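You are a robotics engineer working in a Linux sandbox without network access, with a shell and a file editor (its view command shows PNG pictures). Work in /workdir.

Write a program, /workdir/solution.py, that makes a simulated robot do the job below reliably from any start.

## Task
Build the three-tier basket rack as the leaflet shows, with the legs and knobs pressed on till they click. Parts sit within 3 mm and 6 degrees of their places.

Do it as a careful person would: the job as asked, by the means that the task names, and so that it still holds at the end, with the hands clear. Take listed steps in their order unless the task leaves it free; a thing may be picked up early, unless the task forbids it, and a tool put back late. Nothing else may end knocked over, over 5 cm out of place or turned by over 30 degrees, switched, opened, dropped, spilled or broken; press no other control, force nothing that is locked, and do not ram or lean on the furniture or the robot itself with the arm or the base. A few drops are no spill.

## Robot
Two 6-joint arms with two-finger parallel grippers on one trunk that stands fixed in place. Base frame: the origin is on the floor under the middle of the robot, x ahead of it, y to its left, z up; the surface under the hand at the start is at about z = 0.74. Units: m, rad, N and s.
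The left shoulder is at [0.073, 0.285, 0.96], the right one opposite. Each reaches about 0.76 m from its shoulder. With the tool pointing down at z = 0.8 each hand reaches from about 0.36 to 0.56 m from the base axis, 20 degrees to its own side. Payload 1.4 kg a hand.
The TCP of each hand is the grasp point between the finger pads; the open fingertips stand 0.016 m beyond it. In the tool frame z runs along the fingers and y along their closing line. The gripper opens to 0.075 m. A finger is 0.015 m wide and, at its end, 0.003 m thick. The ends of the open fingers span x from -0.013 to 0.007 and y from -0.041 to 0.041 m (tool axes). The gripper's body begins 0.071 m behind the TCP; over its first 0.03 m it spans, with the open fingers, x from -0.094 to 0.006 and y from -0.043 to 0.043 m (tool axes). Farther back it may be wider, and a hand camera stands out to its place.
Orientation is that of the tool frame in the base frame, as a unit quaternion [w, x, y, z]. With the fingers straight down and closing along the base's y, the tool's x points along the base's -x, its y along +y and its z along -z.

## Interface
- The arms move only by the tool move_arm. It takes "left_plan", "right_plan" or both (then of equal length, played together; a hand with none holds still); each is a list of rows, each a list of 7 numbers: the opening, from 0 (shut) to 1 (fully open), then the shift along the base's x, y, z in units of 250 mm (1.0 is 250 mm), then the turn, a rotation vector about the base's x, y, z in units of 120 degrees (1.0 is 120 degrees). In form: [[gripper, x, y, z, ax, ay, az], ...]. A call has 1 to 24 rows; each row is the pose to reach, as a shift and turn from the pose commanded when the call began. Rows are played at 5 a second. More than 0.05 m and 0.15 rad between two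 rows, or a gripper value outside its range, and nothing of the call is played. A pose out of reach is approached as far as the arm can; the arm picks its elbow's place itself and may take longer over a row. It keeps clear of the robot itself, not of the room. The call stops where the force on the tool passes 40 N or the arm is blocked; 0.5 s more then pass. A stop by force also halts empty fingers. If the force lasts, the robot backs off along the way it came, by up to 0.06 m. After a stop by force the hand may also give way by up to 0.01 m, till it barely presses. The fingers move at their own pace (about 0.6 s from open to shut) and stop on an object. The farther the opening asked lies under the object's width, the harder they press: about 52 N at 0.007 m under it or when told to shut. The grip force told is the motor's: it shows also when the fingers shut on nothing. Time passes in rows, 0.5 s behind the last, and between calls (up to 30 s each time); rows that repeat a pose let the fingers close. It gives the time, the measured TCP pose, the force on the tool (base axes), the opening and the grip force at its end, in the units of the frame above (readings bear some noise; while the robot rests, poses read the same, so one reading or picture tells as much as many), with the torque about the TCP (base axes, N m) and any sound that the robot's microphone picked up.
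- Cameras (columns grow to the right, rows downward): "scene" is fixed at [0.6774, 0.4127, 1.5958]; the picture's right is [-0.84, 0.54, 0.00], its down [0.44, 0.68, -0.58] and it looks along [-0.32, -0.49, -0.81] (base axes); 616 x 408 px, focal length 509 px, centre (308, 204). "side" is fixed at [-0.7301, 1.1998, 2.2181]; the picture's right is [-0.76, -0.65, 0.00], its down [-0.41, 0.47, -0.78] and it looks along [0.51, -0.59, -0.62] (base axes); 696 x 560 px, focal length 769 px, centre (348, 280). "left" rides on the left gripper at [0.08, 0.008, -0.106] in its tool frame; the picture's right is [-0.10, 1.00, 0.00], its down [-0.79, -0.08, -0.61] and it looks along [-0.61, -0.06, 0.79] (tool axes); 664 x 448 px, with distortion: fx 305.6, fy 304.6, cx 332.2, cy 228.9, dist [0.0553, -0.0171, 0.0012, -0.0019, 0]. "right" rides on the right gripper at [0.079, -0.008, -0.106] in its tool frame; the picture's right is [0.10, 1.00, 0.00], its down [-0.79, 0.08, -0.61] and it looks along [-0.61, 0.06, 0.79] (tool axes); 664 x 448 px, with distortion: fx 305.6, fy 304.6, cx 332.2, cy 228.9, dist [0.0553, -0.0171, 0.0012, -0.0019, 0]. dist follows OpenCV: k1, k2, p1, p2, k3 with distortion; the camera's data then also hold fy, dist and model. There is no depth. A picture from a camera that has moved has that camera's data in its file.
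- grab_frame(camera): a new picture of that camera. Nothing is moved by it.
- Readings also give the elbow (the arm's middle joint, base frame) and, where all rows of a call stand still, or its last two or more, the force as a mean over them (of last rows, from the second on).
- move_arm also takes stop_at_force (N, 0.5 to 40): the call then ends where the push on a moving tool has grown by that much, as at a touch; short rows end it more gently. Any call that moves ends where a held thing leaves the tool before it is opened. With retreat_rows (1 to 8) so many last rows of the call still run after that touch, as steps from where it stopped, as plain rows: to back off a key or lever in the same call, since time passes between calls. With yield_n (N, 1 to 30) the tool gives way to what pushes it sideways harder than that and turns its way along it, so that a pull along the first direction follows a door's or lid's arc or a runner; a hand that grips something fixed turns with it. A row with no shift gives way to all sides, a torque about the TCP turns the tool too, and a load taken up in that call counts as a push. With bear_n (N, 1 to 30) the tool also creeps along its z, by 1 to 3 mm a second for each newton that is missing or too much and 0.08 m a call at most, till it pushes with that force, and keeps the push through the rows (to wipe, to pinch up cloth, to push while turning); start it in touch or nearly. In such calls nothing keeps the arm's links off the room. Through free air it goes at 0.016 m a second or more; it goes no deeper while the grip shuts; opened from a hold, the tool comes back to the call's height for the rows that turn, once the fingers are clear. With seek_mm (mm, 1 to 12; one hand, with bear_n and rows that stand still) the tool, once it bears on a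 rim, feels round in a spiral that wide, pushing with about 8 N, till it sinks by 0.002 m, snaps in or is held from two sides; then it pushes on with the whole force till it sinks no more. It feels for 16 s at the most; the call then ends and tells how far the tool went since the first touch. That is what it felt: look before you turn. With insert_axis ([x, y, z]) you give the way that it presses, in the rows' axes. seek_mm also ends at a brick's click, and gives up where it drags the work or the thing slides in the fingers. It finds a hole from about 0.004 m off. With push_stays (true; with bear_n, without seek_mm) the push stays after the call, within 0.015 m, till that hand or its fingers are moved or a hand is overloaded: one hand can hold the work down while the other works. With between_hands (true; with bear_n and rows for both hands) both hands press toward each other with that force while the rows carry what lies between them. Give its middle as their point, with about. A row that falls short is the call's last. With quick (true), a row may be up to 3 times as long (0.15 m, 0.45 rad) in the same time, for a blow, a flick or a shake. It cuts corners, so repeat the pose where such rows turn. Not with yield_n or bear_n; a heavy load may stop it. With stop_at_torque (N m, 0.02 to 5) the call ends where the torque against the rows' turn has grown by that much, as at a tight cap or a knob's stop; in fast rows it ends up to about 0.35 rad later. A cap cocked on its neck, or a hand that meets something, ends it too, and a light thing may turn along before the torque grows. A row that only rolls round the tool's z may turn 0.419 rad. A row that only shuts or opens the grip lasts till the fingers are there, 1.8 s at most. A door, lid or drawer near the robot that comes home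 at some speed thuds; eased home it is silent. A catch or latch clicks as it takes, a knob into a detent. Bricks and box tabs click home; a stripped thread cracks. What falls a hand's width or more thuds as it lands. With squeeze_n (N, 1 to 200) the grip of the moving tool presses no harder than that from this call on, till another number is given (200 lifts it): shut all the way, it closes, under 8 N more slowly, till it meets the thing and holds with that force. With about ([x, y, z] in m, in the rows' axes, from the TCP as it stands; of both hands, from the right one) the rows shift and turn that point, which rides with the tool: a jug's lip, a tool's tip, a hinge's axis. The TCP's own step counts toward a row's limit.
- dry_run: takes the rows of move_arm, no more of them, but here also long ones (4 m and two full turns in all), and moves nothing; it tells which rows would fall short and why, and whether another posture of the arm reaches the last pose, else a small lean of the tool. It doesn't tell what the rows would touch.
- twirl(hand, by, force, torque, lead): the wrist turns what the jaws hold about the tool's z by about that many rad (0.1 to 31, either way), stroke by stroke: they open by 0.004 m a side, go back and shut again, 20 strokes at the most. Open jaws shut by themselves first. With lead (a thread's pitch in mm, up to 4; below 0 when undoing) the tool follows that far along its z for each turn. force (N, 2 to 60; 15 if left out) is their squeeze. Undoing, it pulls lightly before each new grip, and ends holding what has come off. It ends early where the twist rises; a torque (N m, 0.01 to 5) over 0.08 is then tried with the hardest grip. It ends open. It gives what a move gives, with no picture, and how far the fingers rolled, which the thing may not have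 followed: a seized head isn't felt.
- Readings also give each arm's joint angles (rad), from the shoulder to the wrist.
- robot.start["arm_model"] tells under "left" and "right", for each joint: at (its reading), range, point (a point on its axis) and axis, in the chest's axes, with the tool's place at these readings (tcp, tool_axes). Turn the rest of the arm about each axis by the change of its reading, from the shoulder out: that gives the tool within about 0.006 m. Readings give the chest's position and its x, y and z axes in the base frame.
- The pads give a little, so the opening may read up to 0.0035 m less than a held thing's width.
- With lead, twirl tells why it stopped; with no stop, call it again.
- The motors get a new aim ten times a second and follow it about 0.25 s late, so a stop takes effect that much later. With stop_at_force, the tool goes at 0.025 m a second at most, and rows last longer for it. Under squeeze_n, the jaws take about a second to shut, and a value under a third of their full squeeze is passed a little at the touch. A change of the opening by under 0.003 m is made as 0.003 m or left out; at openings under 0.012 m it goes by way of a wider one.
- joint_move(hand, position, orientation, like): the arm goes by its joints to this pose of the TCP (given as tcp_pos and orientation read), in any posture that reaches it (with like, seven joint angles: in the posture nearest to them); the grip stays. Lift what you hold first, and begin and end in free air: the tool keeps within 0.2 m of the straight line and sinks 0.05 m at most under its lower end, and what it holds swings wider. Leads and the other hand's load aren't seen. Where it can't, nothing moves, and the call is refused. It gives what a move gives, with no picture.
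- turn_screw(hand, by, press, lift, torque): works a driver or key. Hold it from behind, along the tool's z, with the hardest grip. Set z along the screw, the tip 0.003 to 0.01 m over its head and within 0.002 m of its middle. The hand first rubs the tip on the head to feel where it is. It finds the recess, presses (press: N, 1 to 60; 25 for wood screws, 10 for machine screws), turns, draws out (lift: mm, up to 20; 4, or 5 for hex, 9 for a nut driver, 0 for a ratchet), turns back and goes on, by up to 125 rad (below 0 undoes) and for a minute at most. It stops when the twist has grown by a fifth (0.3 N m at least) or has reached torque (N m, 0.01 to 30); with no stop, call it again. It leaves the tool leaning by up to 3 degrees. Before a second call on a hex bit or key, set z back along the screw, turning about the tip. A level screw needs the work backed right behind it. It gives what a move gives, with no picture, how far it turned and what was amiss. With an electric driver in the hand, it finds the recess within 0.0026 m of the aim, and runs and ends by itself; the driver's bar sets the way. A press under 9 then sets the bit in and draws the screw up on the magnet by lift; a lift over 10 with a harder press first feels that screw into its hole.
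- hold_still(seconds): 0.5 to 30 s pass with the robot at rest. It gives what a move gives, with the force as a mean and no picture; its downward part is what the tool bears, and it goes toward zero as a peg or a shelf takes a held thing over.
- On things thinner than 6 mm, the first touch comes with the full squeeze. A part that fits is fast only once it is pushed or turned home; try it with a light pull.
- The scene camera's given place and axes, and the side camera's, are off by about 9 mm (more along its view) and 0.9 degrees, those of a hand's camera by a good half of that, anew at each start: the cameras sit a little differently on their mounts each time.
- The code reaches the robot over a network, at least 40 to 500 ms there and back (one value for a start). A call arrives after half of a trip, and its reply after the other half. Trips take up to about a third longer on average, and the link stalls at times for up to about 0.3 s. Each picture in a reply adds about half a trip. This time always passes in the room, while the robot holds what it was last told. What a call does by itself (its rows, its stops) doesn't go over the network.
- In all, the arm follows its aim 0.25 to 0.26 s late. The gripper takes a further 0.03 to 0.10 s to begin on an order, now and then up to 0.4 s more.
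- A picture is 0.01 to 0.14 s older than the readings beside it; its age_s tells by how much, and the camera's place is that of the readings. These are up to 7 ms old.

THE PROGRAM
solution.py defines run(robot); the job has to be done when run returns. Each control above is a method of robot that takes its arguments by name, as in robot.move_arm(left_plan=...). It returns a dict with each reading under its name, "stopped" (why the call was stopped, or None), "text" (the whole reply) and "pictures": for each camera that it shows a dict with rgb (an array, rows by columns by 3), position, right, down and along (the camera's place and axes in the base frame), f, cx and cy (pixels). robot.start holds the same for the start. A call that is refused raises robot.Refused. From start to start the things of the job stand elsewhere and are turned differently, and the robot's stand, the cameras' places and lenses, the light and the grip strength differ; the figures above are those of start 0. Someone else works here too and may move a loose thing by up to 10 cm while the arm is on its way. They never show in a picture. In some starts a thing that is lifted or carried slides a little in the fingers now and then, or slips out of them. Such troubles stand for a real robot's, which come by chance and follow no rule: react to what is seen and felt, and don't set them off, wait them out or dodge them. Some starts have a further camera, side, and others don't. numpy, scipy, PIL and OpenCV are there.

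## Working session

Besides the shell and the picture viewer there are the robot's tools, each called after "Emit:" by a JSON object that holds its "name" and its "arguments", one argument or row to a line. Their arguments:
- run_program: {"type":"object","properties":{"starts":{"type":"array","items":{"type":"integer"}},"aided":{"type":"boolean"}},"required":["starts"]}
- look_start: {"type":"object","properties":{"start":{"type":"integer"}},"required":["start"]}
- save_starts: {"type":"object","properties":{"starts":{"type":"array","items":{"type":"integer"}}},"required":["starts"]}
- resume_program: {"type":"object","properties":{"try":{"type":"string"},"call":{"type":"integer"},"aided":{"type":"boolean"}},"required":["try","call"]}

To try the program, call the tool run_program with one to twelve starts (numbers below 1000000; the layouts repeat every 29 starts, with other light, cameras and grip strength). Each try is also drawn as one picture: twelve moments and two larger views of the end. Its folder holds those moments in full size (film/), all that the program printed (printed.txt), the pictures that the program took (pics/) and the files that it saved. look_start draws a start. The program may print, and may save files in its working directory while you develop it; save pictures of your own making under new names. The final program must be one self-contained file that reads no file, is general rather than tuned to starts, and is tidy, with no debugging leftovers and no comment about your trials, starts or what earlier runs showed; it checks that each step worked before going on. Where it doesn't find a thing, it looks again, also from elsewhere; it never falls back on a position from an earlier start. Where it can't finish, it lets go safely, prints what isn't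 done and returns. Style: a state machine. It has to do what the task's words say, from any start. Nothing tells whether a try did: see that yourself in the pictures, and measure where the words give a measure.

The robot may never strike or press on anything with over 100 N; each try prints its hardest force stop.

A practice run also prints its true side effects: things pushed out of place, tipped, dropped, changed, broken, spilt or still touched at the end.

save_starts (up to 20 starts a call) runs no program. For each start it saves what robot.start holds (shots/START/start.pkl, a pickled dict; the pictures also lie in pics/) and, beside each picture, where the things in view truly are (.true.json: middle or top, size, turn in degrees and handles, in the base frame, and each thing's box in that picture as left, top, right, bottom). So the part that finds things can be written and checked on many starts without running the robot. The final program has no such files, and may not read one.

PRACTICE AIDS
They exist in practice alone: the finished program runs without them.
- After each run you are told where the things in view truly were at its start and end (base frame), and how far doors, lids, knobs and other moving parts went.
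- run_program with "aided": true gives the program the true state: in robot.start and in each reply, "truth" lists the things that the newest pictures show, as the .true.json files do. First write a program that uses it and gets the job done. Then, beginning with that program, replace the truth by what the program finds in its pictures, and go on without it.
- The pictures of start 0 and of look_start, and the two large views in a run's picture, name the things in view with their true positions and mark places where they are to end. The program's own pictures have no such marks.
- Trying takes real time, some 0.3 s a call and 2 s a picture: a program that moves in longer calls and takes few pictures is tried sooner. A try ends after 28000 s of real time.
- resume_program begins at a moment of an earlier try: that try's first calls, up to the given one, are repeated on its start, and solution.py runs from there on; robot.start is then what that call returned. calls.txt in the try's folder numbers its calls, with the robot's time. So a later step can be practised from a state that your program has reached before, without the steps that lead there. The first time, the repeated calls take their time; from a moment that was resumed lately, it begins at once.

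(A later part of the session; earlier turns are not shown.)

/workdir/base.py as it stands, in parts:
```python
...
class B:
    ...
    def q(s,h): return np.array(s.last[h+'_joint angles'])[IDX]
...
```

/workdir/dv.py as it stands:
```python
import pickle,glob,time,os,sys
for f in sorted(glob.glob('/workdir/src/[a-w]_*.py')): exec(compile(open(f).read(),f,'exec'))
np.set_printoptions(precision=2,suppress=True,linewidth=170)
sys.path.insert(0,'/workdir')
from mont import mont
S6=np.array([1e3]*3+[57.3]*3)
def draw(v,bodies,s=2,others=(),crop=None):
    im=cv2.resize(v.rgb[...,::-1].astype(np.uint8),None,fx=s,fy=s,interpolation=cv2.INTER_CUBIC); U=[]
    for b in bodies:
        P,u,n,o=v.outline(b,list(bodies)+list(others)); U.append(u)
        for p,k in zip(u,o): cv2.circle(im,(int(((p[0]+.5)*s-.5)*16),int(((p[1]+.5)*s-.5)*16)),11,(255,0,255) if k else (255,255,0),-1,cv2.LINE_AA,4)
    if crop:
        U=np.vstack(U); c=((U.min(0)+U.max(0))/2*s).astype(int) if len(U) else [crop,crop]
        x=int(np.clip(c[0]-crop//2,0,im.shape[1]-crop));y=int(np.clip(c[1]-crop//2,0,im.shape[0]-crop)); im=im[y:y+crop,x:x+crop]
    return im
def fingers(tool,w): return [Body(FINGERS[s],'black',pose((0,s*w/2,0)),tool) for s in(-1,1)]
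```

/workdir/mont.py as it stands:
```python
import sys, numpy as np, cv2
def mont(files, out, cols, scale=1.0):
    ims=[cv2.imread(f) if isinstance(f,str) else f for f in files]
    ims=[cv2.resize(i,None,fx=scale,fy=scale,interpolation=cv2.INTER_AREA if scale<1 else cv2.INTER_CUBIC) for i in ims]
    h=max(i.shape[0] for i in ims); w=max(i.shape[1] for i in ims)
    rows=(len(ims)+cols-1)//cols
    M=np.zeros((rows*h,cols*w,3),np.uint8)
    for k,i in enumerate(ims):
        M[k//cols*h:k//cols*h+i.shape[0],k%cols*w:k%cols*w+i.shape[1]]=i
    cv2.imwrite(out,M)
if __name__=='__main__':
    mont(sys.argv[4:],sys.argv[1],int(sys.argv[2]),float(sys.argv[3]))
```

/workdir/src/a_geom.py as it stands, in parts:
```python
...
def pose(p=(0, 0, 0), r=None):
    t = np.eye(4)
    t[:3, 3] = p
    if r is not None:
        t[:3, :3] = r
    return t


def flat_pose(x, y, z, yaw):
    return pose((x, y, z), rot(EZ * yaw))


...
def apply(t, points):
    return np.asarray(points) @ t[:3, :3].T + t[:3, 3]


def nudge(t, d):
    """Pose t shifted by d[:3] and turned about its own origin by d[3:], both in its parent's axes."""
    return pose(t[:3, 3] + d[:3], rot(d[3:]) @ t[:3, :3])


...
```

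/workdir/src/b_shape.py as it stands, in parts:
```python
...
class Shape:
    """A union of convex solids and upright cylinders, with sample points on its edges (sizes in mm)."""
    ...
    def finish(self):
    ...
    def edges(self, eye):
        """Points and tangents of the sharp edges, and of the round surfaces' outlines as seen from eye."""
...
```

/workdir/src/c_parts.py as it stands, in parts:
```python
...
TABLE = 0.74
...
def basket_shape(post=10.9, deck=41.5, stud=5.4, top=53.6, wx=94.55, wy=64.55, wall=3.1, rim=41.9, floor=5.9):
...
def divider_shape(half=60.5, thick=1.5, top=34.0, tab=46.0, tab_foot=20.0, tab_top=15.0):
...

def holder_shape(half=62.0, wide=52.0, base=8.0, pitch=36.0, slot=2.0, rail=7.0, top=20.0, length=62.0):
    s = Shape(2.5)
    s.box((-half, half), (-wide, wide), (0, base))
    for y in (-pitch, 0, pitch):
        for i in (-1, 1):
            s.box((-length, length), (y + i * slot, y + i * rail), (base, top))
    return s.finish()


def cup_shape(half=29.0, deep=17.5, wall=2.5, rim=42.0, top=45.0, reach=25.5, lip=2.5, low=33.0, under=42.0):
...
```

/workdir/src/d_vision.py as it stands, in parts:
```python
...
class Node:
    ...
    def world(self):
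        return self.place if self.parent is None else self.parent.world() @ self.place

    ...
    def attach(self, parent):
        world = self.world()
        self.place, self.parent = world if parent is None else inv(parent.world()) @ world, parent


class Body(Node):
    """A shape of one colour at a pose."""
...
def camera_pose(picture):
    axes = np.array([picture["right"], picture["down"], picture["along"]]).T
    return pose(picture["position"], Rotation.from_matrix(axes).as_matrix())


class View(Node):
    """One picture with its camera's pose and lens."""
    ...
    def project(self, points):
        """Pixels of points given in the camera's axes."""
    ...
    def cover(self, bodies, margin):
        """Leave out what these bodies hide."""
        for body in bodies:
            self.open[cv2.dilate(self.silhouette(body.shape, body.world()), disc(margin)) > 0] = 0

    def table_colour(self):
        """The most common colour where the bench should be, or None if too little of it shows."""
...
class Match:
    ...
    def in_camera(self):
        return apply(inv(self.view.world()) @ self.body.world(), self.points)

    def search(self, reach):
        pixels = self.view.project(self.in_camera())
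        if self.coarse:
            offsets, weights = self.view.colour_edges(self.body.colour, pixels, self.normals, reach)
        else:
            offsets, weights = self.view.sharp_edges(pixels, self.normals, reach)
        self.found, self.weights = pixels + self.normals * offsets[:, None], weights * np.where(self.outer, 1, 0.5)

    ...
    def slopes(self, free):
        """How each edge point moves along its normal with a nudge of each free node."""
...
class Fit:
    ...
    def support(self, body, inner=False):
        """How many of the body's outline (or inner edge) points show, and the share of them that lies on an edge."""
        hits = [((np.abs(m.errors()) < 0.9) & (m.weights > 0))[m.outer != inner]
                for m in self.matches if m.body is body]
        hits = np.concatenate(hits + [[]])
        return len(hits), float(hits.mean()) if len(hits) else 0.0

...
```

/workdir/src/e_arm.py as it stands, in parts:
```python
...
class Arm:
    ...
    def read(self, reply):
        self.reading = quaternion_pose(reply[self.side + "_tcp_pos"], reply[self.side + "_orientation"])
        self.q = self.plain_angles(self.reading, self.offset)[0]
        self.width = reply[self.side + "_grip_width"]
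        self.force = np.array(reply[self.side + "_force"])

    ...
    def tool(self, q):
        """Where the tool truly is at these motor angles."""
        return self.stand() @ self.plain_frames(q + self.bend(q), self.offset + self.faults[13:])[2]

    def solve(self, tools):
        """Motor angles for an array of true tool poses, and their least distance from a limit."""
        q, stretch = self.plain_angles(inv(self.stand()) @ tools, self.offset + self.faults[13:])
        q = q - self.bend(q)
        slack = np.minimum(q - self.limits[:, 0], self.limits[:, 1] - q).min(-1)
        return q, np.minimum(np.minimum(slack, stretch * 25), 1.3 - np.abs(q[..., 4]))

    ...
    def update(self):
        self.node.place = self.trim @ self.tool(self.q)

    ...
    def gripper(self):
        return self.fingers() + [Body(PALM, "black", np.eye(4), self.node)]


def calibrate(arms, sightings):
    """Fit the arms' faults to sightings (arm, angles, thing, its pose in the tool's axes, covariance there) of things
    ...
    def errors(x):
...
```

View /workdir/tmp/m.png

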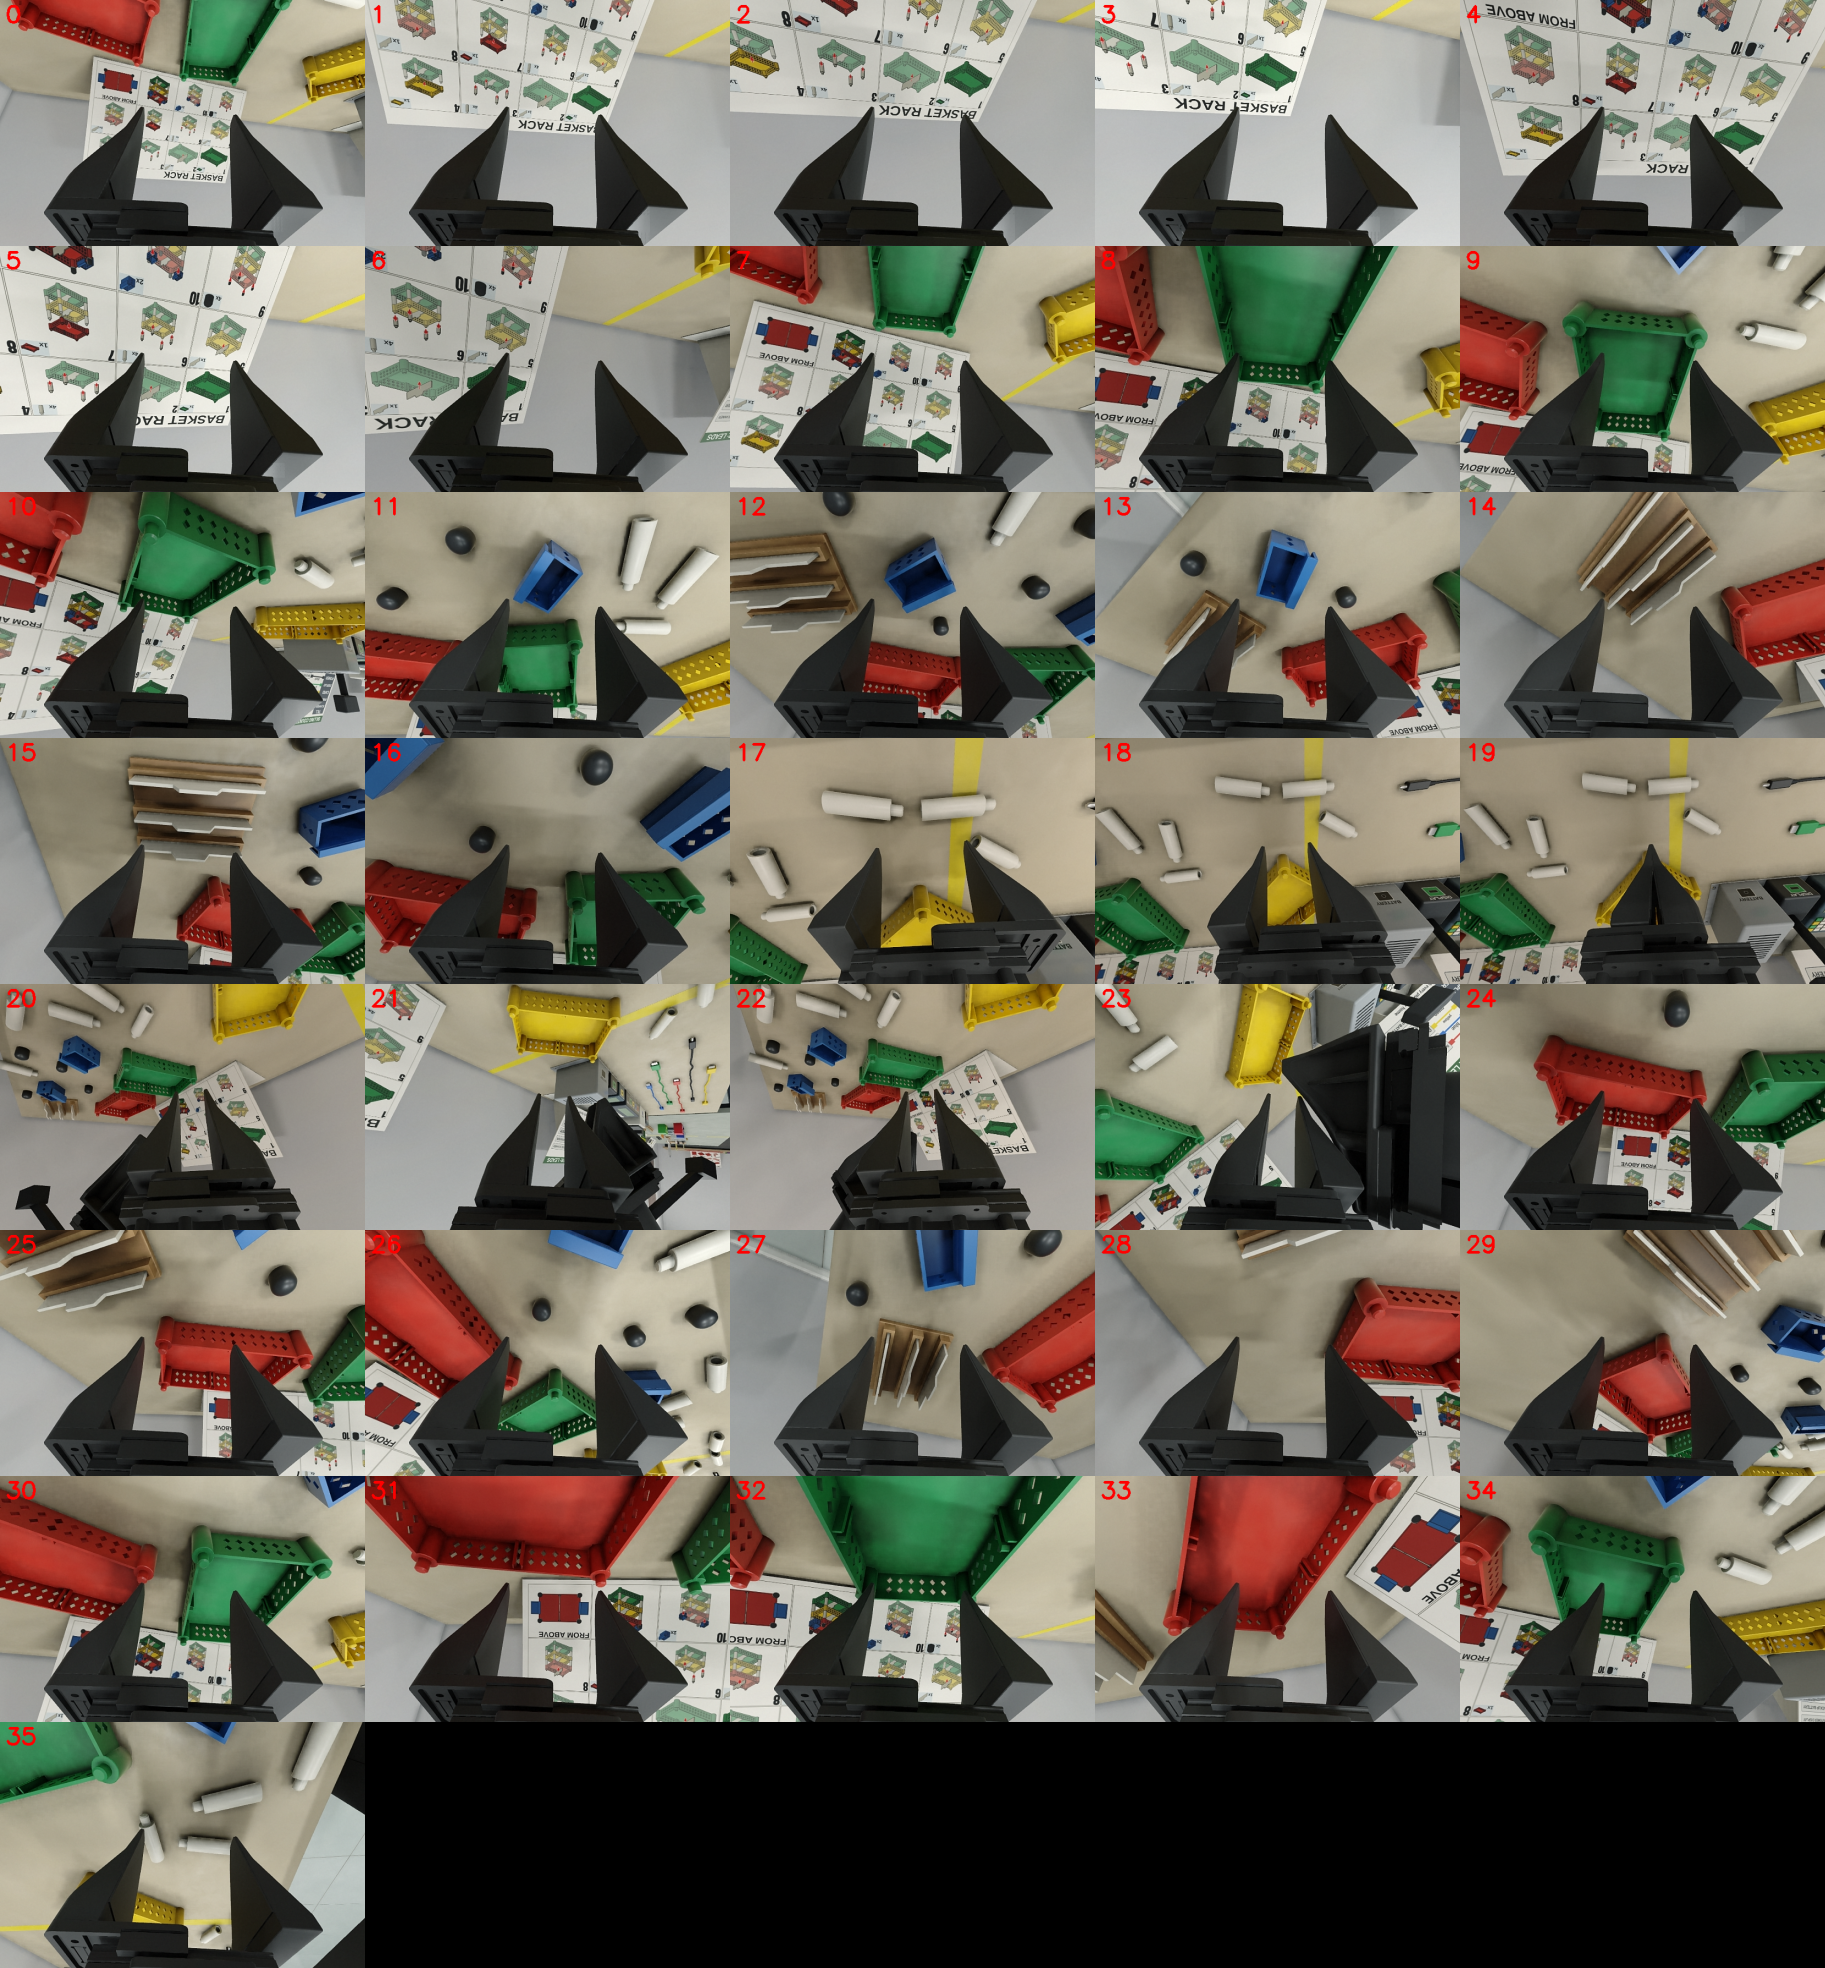

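```bash
cd /workdir && cat > t15.py <<'E'
exec(open('dv.py').read())
L=pickle.load(open('runs/003_start0/log.pkl','rb'))+pickle.load(open('runs/008_start0/log.pkl','rb'))['log']
L=[x for x in L if x['cam'] in('left','right')]
st=pickle.load(open('shots/0/start.pkl','rb')); A={h:Arm(h,st) for h in('left','right')}
for h,a in A.items():
    p=st['pictures'][h]; v=View(p,inv(a.reading)@camera_pose(p),a.node)
    Fit([v],{v:[.0045]*3+[.006]*3},a.fingers(),reach=30); a.mount=v.place
tab=View(st['pictures']['scene'],camera_pose(st['pictures']['scene'])).table_colour()
BS=basket_shape()
B=[Body(BS,c,flat_pose(x,y,TABLE,w*DEG)) for c,x,y,w in(('green',.55,-.167,7),('yellow',.544,.158,138),('red',.544,-.395,-102))]
V={}
for i,x in enumerate(L):
    if i in(1,2,3,4,5,6,20,21,22,23): continue
    a=A[x['cam']]; a.read(x['read']); a.update()
    v=View(x['pic'],a.mount,a.node); v.cover(a.gripper(),3); v.attach(None); v.q=a.q.copy(); v.arm=a
    t=v.table_colour(); v.table=(t if t is not None else tab).astype(np.float32); V[i]=v
for rep in range(2):
  S=[]
  for i,v in V.items():
    a=v.arm; v.place=a.tool(v.q)@a.mount
    f=Fit([v],{v:[.006]*3+[.02]*3},B,reach=30 if rep==0 else 12); n=[f.support(b) for b in B]
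    print(i,[(k,round(s,2)) for k,s in n],gap(v.place,a.tool(v.q)@a.mount)*S6) if rep else 0
    for b,(k,s) in zip(B,n):
        if k>100 and s>.6:
            T=v.place@inv(a.mount); S.append((a,v.q,b,inv(T)@b.place,np.diag([.5e-3]*3+[.003]*3)**2))
  P=calibrate(list(A.values()),S)
  for a in A.values(): print(a.faults*1e3)
  for b in B: print(gap(P[b],b.place)*S6)
for v in V.values(): v.maps={}; v.arm=v.arm.side
pickle.dump({i:(v.place,v.table,v.open>0) for i,v in V.items()},open('tmp/views0.pkl','wb'))
E
python3 t15.py
```

```text
[ -0.3    9.33   0.72  27.18 -41.34  -5.75  10.01   4.5    6.33  -1.44  -0.89   1.79 -13.26  -0.1   -0.02   0.09]
[  1.59   9.     3.56 -45.19   5.37  46.28   8.42   4.36  -6.33   1.44   3.04   1.34  -8.31   0.99  -0.13  -0.53]
[3.23 3.61 0.   0.   0.   0.16]
[1.76 3.92 0.   0.   0.   0.25]
[4.07 3.47 0.   0.   0.   0.01]
0 [(316, 0.83), (224, 0.85), (250, 0.89)] [-4.29 -2.18 -0.6  -0.06 -0.16 -0.1 ]
7 [(206, 0.97), (180, 0.81), (104, 0.86)] [ 1.03 -2.78  9.12  0.91 -3.63 -0.44]
8 [(160, 0.97), (141, 0.91), (108, 0.79)] [-3.53 -4.51 -0.45  0.    0.05 -0.39]
9 [(281, 0.83), (101, 0.79), (199, 0.84)] [-2.96 -3.89 -0.36 -0.1   0.07 -0.24]
10 [(388, 0.96), (340, 0.74), (123, 0.52)] [-3.68 -1.88 -0.23  0.03 -0.07 -0.14]
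11 [(116, 0.93), (79, 0.75), (100, 0.63)] [-3.18 -3.28 -0.05 -0.   -0.2  -0.27]
12 [(132, 0.95), (0, 0.0), (64, 0.81)] [ 0.12 -4.63 -0.38  0.22  0.33  0.52]
13 [(63, 0.73), (0, 0.0), (223, 0.9)] [-4.58 -4.36  0.17 -0.34 -0.04  0.14]
14 [(0, 0.0), (0, 0.0), (175, 0.95)] [-3.11 -2.45 -0.14 -0.19  0.03  0.33]
15 [(121, 0.65), (0, 0.0), (126, 0.78)] [-4.51 -3.43  0.07  0.05  0.07 -0.25]
16 [(170, 0.92), (3, 1.0), (185, 0.83)] [-3.45 -2.17  0.8  -0.04  0.04  0.03]
17 [(60, 0.82), (87, 0.85), (0, 0.0)] [-1.09 -0.73 -0.91 -0.48 -0.07 -0.28]
18 [(253, 0.74), (59, 0.9), (5, 1.0)] [-1.63 -2.65  0.09  0.08 -0.1  -0.24]
19 [(272, 0.78), (185, 0.91), (9, 1.0)] [-1.8  -2.71  0.29  0.04  0.06 -0.25]
24 [(263, 0.76), (0, 0.0), (382, 0.82)] [-3.96 -2.29  0.2  -0.16 -0.08 -0.09]
25 [(192, 0.84), (0, 0.0), (362, 0.77)] [-4.27 -2.6  -0.17 -0.07 -0.14 -0.05]
26 [(112, 0.76), (0, 0.0), (151, 0.79)] [-3.96 -2.31  0.    0.    0.09 -0.37]
27 [(0, 0.0), (0, 0.0), (195, 0.93)] [-3.74 -3.22 -0.46 -0.29 -0.05  0.36]
28 [(0, 0.0), (0, 0.0), (178, 0.92)] [-3.89 -4.32 -0.22 -0.14  0.07  0.12]
29 [(0, 0.0), (16, 1.0), (135, 0.94)] [-4.51 -3.57 -0.41  0.16  0.06 -0.29]
30 [(352, 0.91), (149, 0.89), (168, 0.75)] [-3.69 -3.37  0.01  0.05 -0.05 -0.37]
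31 [(100, 0.92), (0, 0.0), (193, 0.86)] [-3.44 -2.33  0.01  0.07  0.11  0.19]
32 [(147, 0.97), (0, 0.0), (72, 0.9)] [-4.34 -2.94 -1.11  0.22  0.12 -0.06]
33 [(0, 0.0), (0, 0.0), (230, 0.94)] [-4.49 -1.68 -0.66 -0.26  0.03  0.31]
34 [(341, 0.89), (147, 0.81), (140, 0.76)] [-3.28 -3.83  0.09  0.19 -0.02 -0.35]
35 [(96, 0.84), (69, 0.99), (0, 0.0)] [-3.3  -4.08  0.13  0.12 -0.1  -0.33]
[ -0.32   9.32   0.7   27.29 -41.38  -5.6   10.01   4.5    6.44  -1.51  -0.87   1.79 -13.27  -0.1   -0.02   0.09]
[  1.59   8.78   4.08 -45.91   5.58  46.76   8.83   4.36  -6.44   1.51   2.8    1.27  -8.55   0.94  -0.21  -0.61]
[3.23 3.5  0.   0.   0.   0.16]
[1.91 3.87 0.   0.   0.   0.23]
[3.96 3.37 0.   0.   0.   0.04]
```

```bash
cd /workdir && cat > dimfit.py <<'E'
exec(open('dv.py').read())
import inspect
L=pickle.load(open('runs/003_start0/log.pkl','rb'))+pickle.load(open('runs/008_start0/log.pkl','rb'))['log']
L=[x for x in L if x['cam'] in('left','right')]
V={}
for i,(P,t,o) in pickle.load(open('tmp/views0.pkl','rb')).items():
    v=View(L[i]['pic'],P); v.table=t; v.open=o.astype(np.float32); V[i]=v
BS=basket_shape()
B=[Body(BS,c,flat_pose(x,y,TABLE,w*DEG)) for c,x,y,w in(('green',.55,-.167,7),('yellow',.544,.158,138),('red',.544,-.395,-102))]
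FLAT=[.01,.01,1e-5,1e-5,1e-5,.1]
def dims(fn,par,names,bodies,views,others=(),free=None,its=6,reach=2.5,vs=(.0006,.002)):
    """fit named dimensions: edge points are found once, then matched to nearest model points"""
    from scipy.spatial import cKDTree
    for it in range(its):
        sh=fn(**par)
        for b in bodies: b.shape=sh
        fr=dict(free); 
        f=Fit(views,fr,list(bodies)+[b for b in others if b in fr],[b for b in others if b not in fr],reach=3)
        M=[m for m in f.matches if m.body in bodies]
        for m in M: m.search(reach)
        J=[];E=[];W=[]
        shs=[fn(**{**par,n:par[n]+.2}) for n in names]
        for m in M:
            u=m.view.project(m.in_camera()); rel=inv(m.view.world())@m.body.world(); eye=inv(rel)[:3,3]
            P0,T0=sh.edges(eye); k0=cKDTree(P0).query(m.points)[1]; cols=[]
            for s2 in shs:
                P,T=s2.edges(eye); k=cKDTree(np.c_[P,np.abs(T)*.003]).query(np.c_[m.points,np.abs(T0[k0])*.003])[1]
                d=P[k]-m.points; d-=T[k]*(d*T[k]).sum(1)[:,None]
                cols.append(((m.view.project(apply(rel,m.points+d))-u)*m.normals).sum(1)/.2)
            J.append(np.c_[np.array(cols).T,m.slopes(f.free)]); e=m.errors(); E.append(e); W.append(m.weights/(1+(e/1.0)**2)**2)
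        J=np.vstack(J);E=np.concatenate(E);W=np.concatenate(W)
        H=J.T@(J*W[:,None])+np.diag(np.r_[np.ones(len(names))*.5,f.stiffness]); d=np.linalg.solve(H,J.T@(W*E))
        for n,x in zip(names,d): par[n]+=x
        for node,dd in zip(f.free,d[len(names):].reshape(-1,6)): node.place=nudge(node.place,dd)
    sd=np.sqrt(np.diag(np.linalg.inv(H)))
    print({n:(round(par[n],2),round(s,2)) for n,s in zip(names,sd)},[f.support(b) for b in bodies])
    sh=fn(**par)
    for b in bodies: b.shape=sh
def defaults(fn): return {k:p.default for k,p in inspect.signature(fn).parameters.items()}
E
cat > t16.py <<'E'
exec(open('dimfit.py').read())
CS=cup_shape()
best=[]
for x,y,w in((.329,-.378,-55),(.369,-.158,148)):
    r=[]
    for flip in(0,180):
        b=Body(CS,'blue',flat_pose(x,y,TABLE,(w+flip)*DEG)@pose((0,-.004,0)))
        f=Fit([V[i] for i in(11,12,13,15,16,27,29)],{b:FLAT},[b],B,reach=7); print(flip,f.support(b),f.support(b,True)); r.append((f.support(b)[1],flip,b))
    best.append(max(r)[2])
ims=[draw(V[i],[best[k]],4,crop=560) for i,k in((11,1),(12,0),(13,0),(15,0),(16,1),(27,0))]
mont(ims,'tmp/m.png',3,1)
E
python3 t16.py
```

```text
0 (670, 0.4507462686567164) (630, 0.42857142857142855)
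180 (654, 0.19724770642201836) (700, 0.19285714285714287)
0 (410, 0.5560975609756098) (416, 0.44711538461538464)
180 (422, 0.33886255924170616) (380, 0.2894736842105263)
```

View /workdir/tmp/m.png

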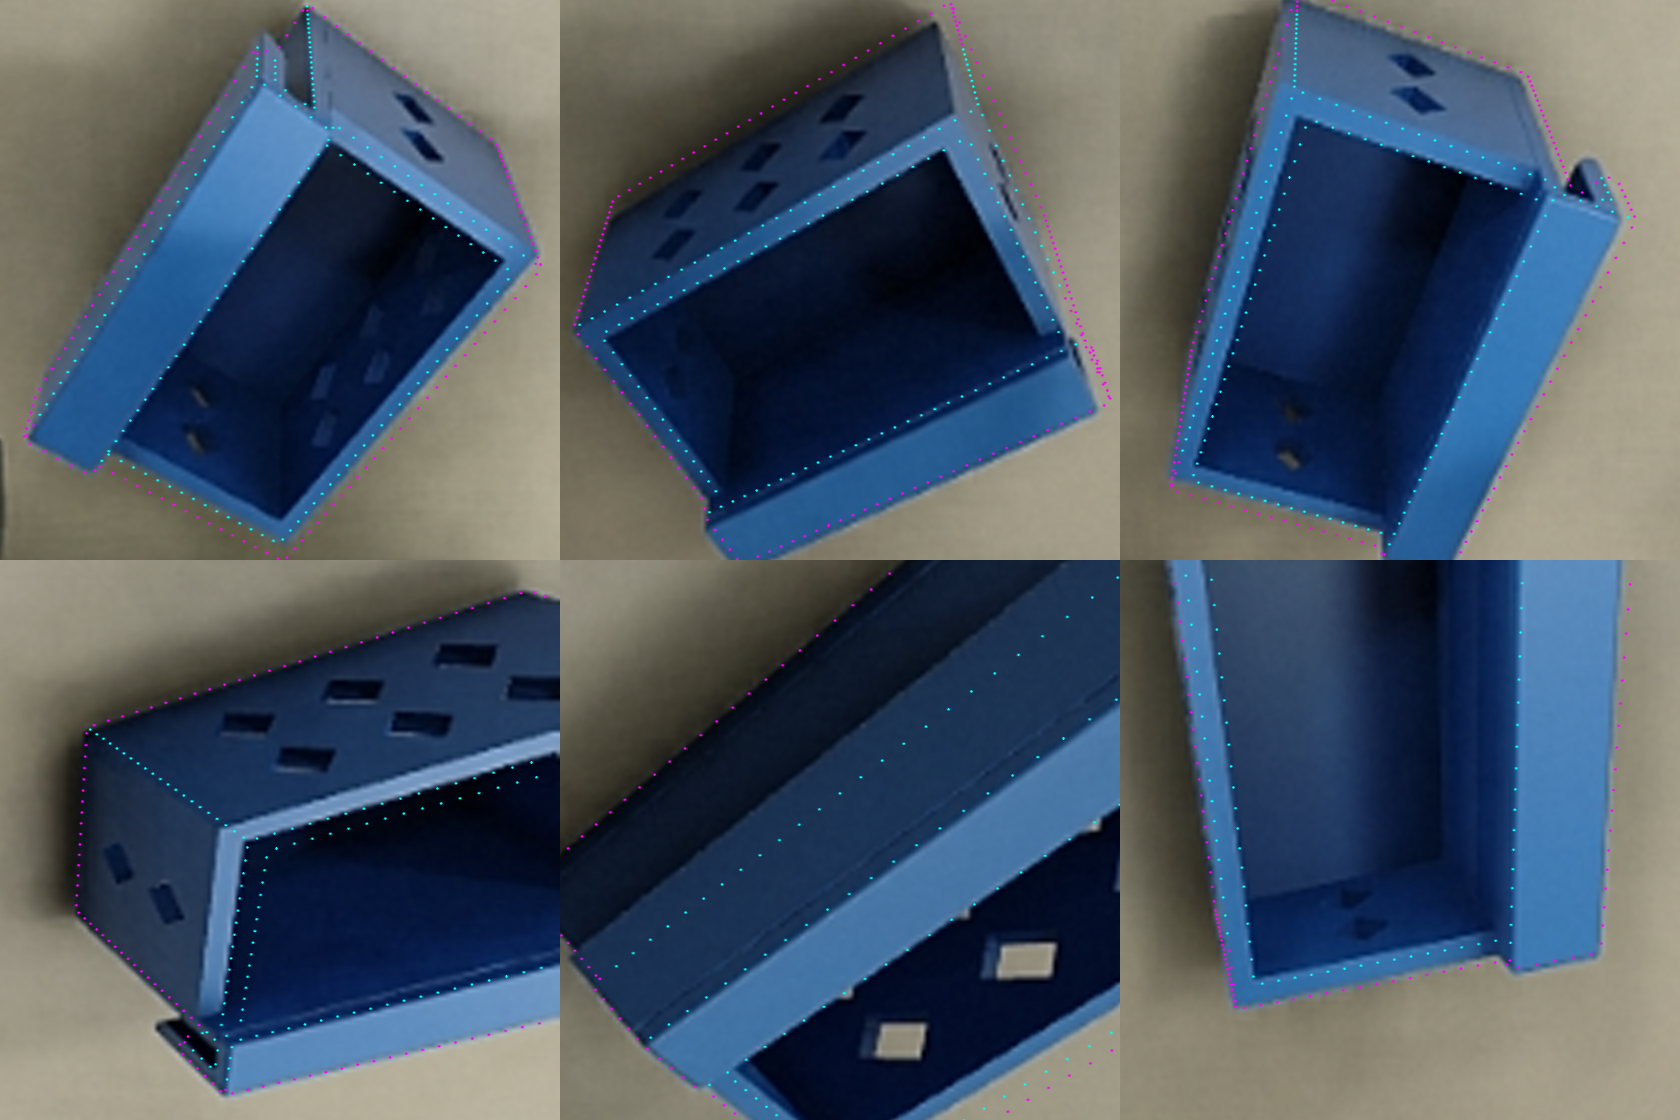

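```bash
cd /workdir && cat > t16.py <<'E'
exec(open('dimfit.py').read())
par=defaults(cup_shape); par.update(rim=40,low=28,wall=2.4,top=44.6,under=42)
CS=cup_shape(**par)
cups=[Body(CS,'blue',flat_pose(x,y,TABLE,w*DEG)@pose((0,-.004,0))) for x,y,w in((.329,-.378,-55),(.369,-.158,148))]
vs=[V[i] for i in(9,11,12,13,15,16,26,27,29,34)]
free={b:FLAT for b in cups}; free.update({v:[.002]*3+[.006]*3 for v in vs}); free.update({b:[.0005,.0005,1e-5,1e-5,1e-5,.005] for b in B})
Fit(vs,free,cups+B,reach=7)
dims(cup_shape,par,list(par),cups,vs,B,free,its=5,reach=3.5)
dims(cup_shape,par,list(par),cups,vs,B,free,its=4,reach=2)
ims=[draw(V[i],[cups[k]],4,crop=560) for i,k in((11,1),(12,0),(13,0),(15,0),(16,1),(29,0))]
mont(ims,'tmp/m.png',3,1)
pickle.dump({i:(v.place,v.table,v.open>0) for i,v in V.items()},open('tmp/views0.pkl','wb'))
E
python3 t16.py
```

```text
{'half': (np.float64(28.98), np.float64(0.09)), 'deep': (np.float64(18.03), np.float64(0.06)), 'wall': (np.float64(3.03), np.float64(0.04)), 'rim': (np.float64(36.89), np.float64(0.15)), 'top': (np.float64(44.67), np.float64(0.16)), 'reach': (np.float64(25.09), np.float64(0.09)), 'lip': (np.float64(1.89), np.float64(0.25)), 'low': (np.float64(25.78), np.float64(0.17)), 'under': (np.float64(42.17), np.float64(0.75))} [(734, 0.8446866485013624), (514, 0.933852140077821)]
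{'half': (np.float64(28.97), np.float64(0.09)), 'deep': (np.float64(18.02), np.float64(0.06)), 'wall': (np.float64(3.03), np.float64(0.04)), 'rim': (np.float64(36.81), np.float64(0.15)), 'top': (np.float64(44.63), np.float64(0.16)), 'reach': (np.float64(25.08), np.float64(0.09)), 'lip': (np.float64(1.92), np.float64(0.25)), 'low': (np.float64(25.76), np.float64(0.17)), 'under': (np.float64(41.98), np.float64(0.49))} [(730, 0.9013698630136986), (512, 0.9453125)]
```

View /workdir/tmp/m.png

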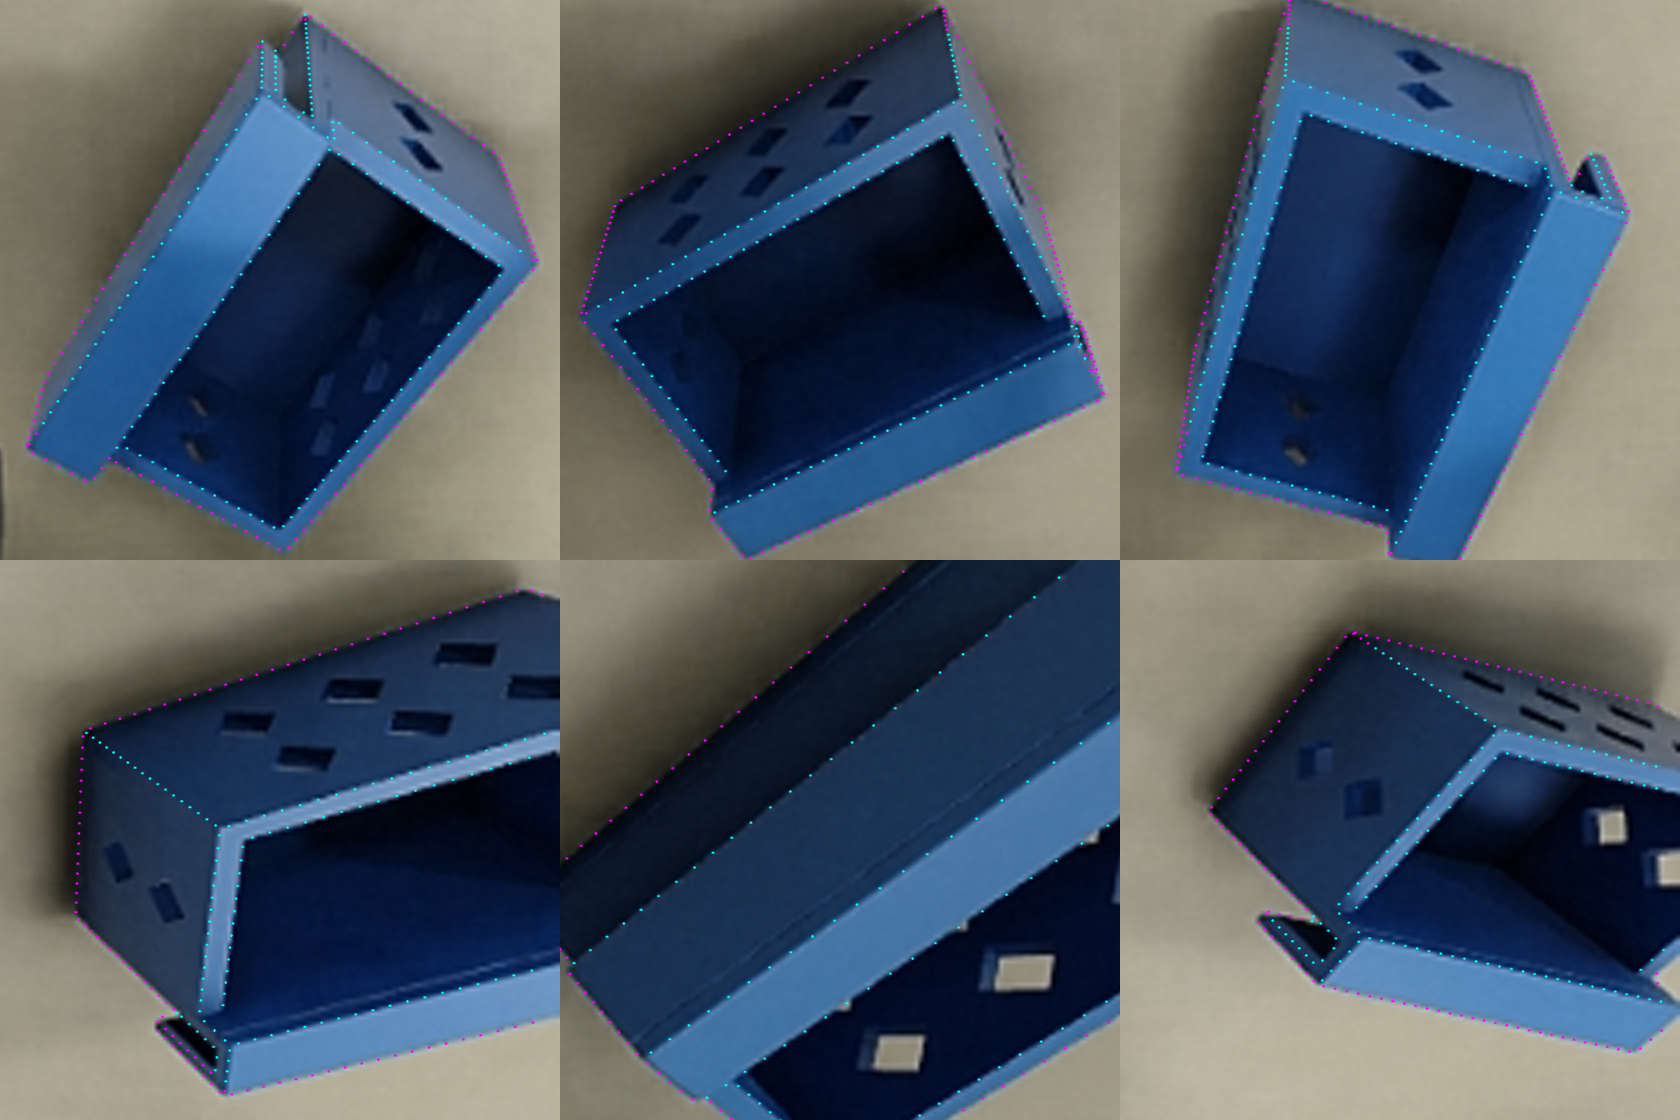

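```bash
cd /workdir && sed -i 's/def cup_shape(.*/def cup_shape(half=29.0, deep=18.0, wall=3.0, rim=36.8, top=44.6, reach=25.1, lip=3.0, low=25.8, under=41.6):/' src/c_parts.py && cat > t17.py <<'E'
exec(open('dimfit.py').read())
hp=defaults(holder_shape); dp=defaults(divider_shape)
H=Body(holder_shape(**hp),'wood',flat_pose(.3587,-.535,TABLE,-81*DEG))
D=[Body(divider_shape(**dp),'white',pose((0,k*.036,.008)),H) for k in(-1,0,1)]
ims=[draw(V[i],[H]+D,3,crop=640) for i in(12,14,15,25,27,29)]
mont(ims,'tmp/m.png',3,1)
E
python3 t17.py
```

```text
(no output)
```

View /workdir/tmp/m.png

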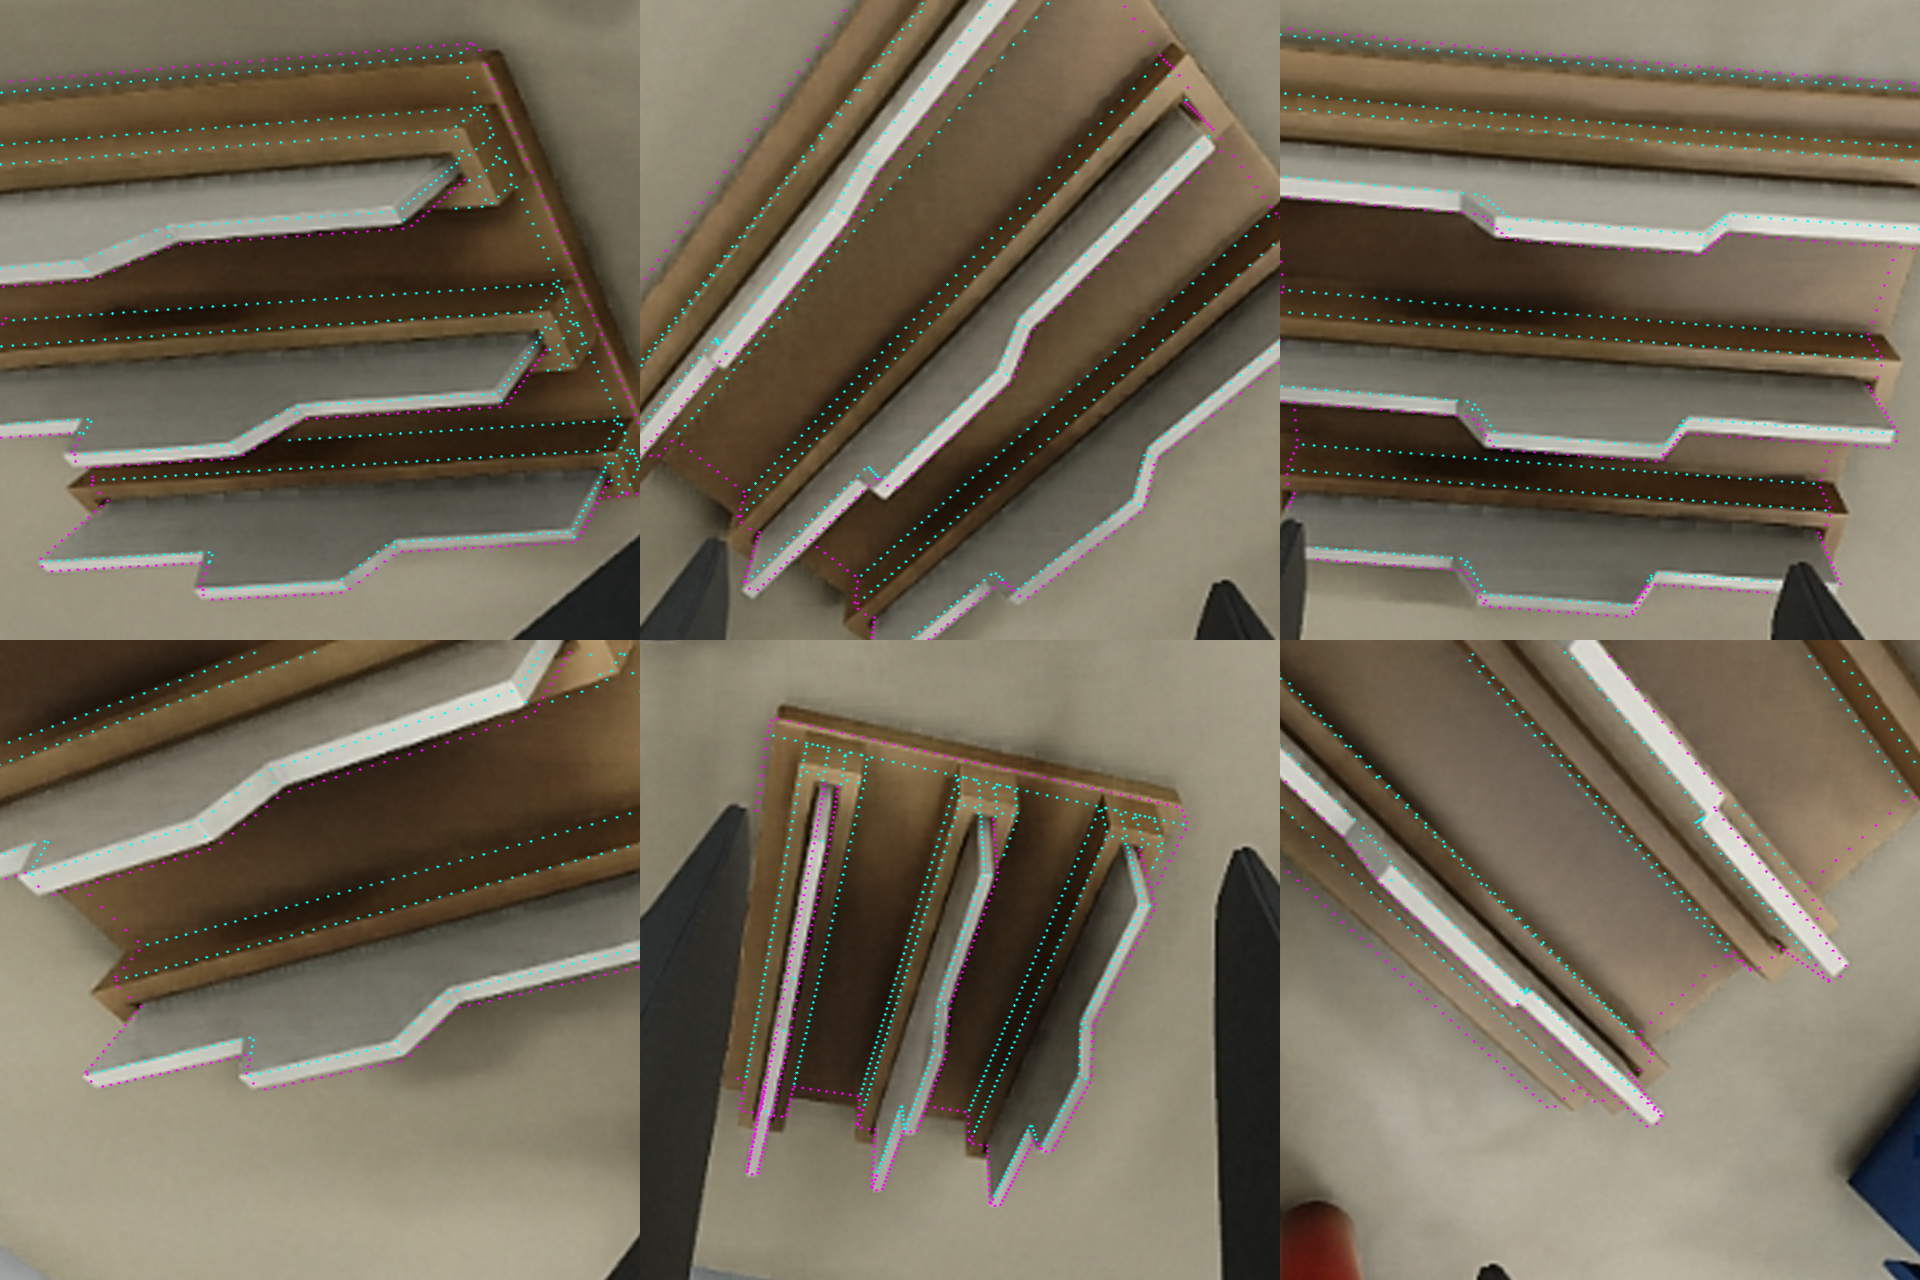

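```bash
cd /workdir && python3 - <<'E'
s=open('src/c_parts.py').read()
a=s.index('def holder_shape'); b=s.index('def cup_shape')
s=s[:a]+'''def holder_shape(half=66.0, wide=50.0, base=8.0, pitch=36.0, pocket=6.2, top=26.0, length=65.5):
    s = Shape(2.5)
    s.box((-half, half), (-wide, wide), (0, base))
    for y in (-pitch, 0, pitch):
        s.box((-length, length), (y - pocket, y + pocket), (base, top))
    return s.finish()


'''+s[b:]
open('src/c_parts.py','w').write(s)
E
cat > t17.py <<'E'
exec(open('dimfit.py').read())
hp=defaults(holder_shape); dp=defaults(divider_shape); dp.update(tab_foot=21,top=35)
H=Body(holder_shape(**hp),'wood',flat_pose(.3587,-.535,TABLE,-81*DEG))
D=[Body(divider_shape(**dp),'white',pose((0,k*.036,.008)),H) for k in(-1,0,1)]
vs=[V[i] for i in(12,13,14,15,25,27,29)]
free={H:FLAT}; free.update({d:[.0005,.0005,1e-5,.01,1e-5,.002] for d in D}); free.update({v:[.001]*3+[.004]*3 for v in vs}); free.update({b:[.0005,.0005,1e-5,1e-5,1e-5,.005] for b in B})
for r in(5,3,2):
    dims(divider_shape,dp,list(dp),D,vs,B+[H],free,its=2,reach=r)
    dims(holder_shape,hp,list(hp),[H],vs,B+D,free,its=3,reach=r+1)
for d in D: print(gap(d.place,np.eye(4))*S6)
ims=[draw(V[i],[H]+D,3,crop=640) for i in(12,14,15,25,27,29)]
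mont(ims,'tmp/m.png',3,1)
E
python3 t17.py | sed 's/np.float64//g'
```

```text
{'half': ((60.52), (0.22)), 'thick': ((1.47), (0.02)), 'top': ((34.56), (0.62)), 'tab': ((46.45), (0.59)), 'tab_foot': ((21.93), (0.17)), 'tab_top': ((15.88), (0.16))} [(413, 0.9491525423728814), (425, 0.9105882352941177), (506, 0.5770750988142292)]
{'half': ((67.55), (0.14)), 'wide': ((49.93), (0.04)), 'base': ((7.06), (0.25)), 'pitch': ((36.15), (0.06)), 'pocket': ((6.77), (0.04)), 'top': ((21.6), (0.26)), 'length': ((66.49), (0.12))} [(952, 0.5777310924369747)]
{'half': ((60.63), (0.22)), 'thick': ((1.47), (0.02)), 'top': ((34.31), (0.61)), 'tab': ((46.33), (0.58)), 'tab_foot': ((21.99), (0.15)), 'tab_top': ((16.0), (0.13))} [(431, 0.9814385150812065), (443, 0.9706546275395034), (530, 0.8962264150943396)]
{'half': ((67.7), (0.13)), 'wide': ((49.98), (0.04)), 'base': ((7.08), (0.2)), 'pitch': ((36.19), (0.05)), 'pocket': ((6.86), (0.03)), 'top': ((21.39), (0.2)), 'length': ((66.56), (0.12))} [(939, 0.7433439829605963)]
{'half': ((60.68), (0.22)), 'thick': ((1.47), (0.02)), 'top': ((34.15), (0.61)), 'tab': ((46.19), (0.58)), 'tab_foot': ((21.99), (0.15)), 'tab_top': ((16.03), (0.13))} [(437, 0.9862700228832952), (450, 0.9777777777777777), (536, 0.9477611940298507)]
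{'half': ((67.68), (0.17)), 'wide': ((50.0), (0.11)), 'base': ((7.12), (0.2)), 'pitch': ((36.19), (0.08)), 'pocket': ((6.86), (0.04)), 'top': ((21.42), (0.2)), 'length': ((66.56), (0.16))} [(944, 0.7870762711864406)]
[ -0.23 -36.26   7.99  -0.09  -0.    -0.04]
[-0.23 -0.1   7.99  0.02 -0.   -0.04]
[-0.31 36.    7.98  0.17 -0.    0.  ]
```

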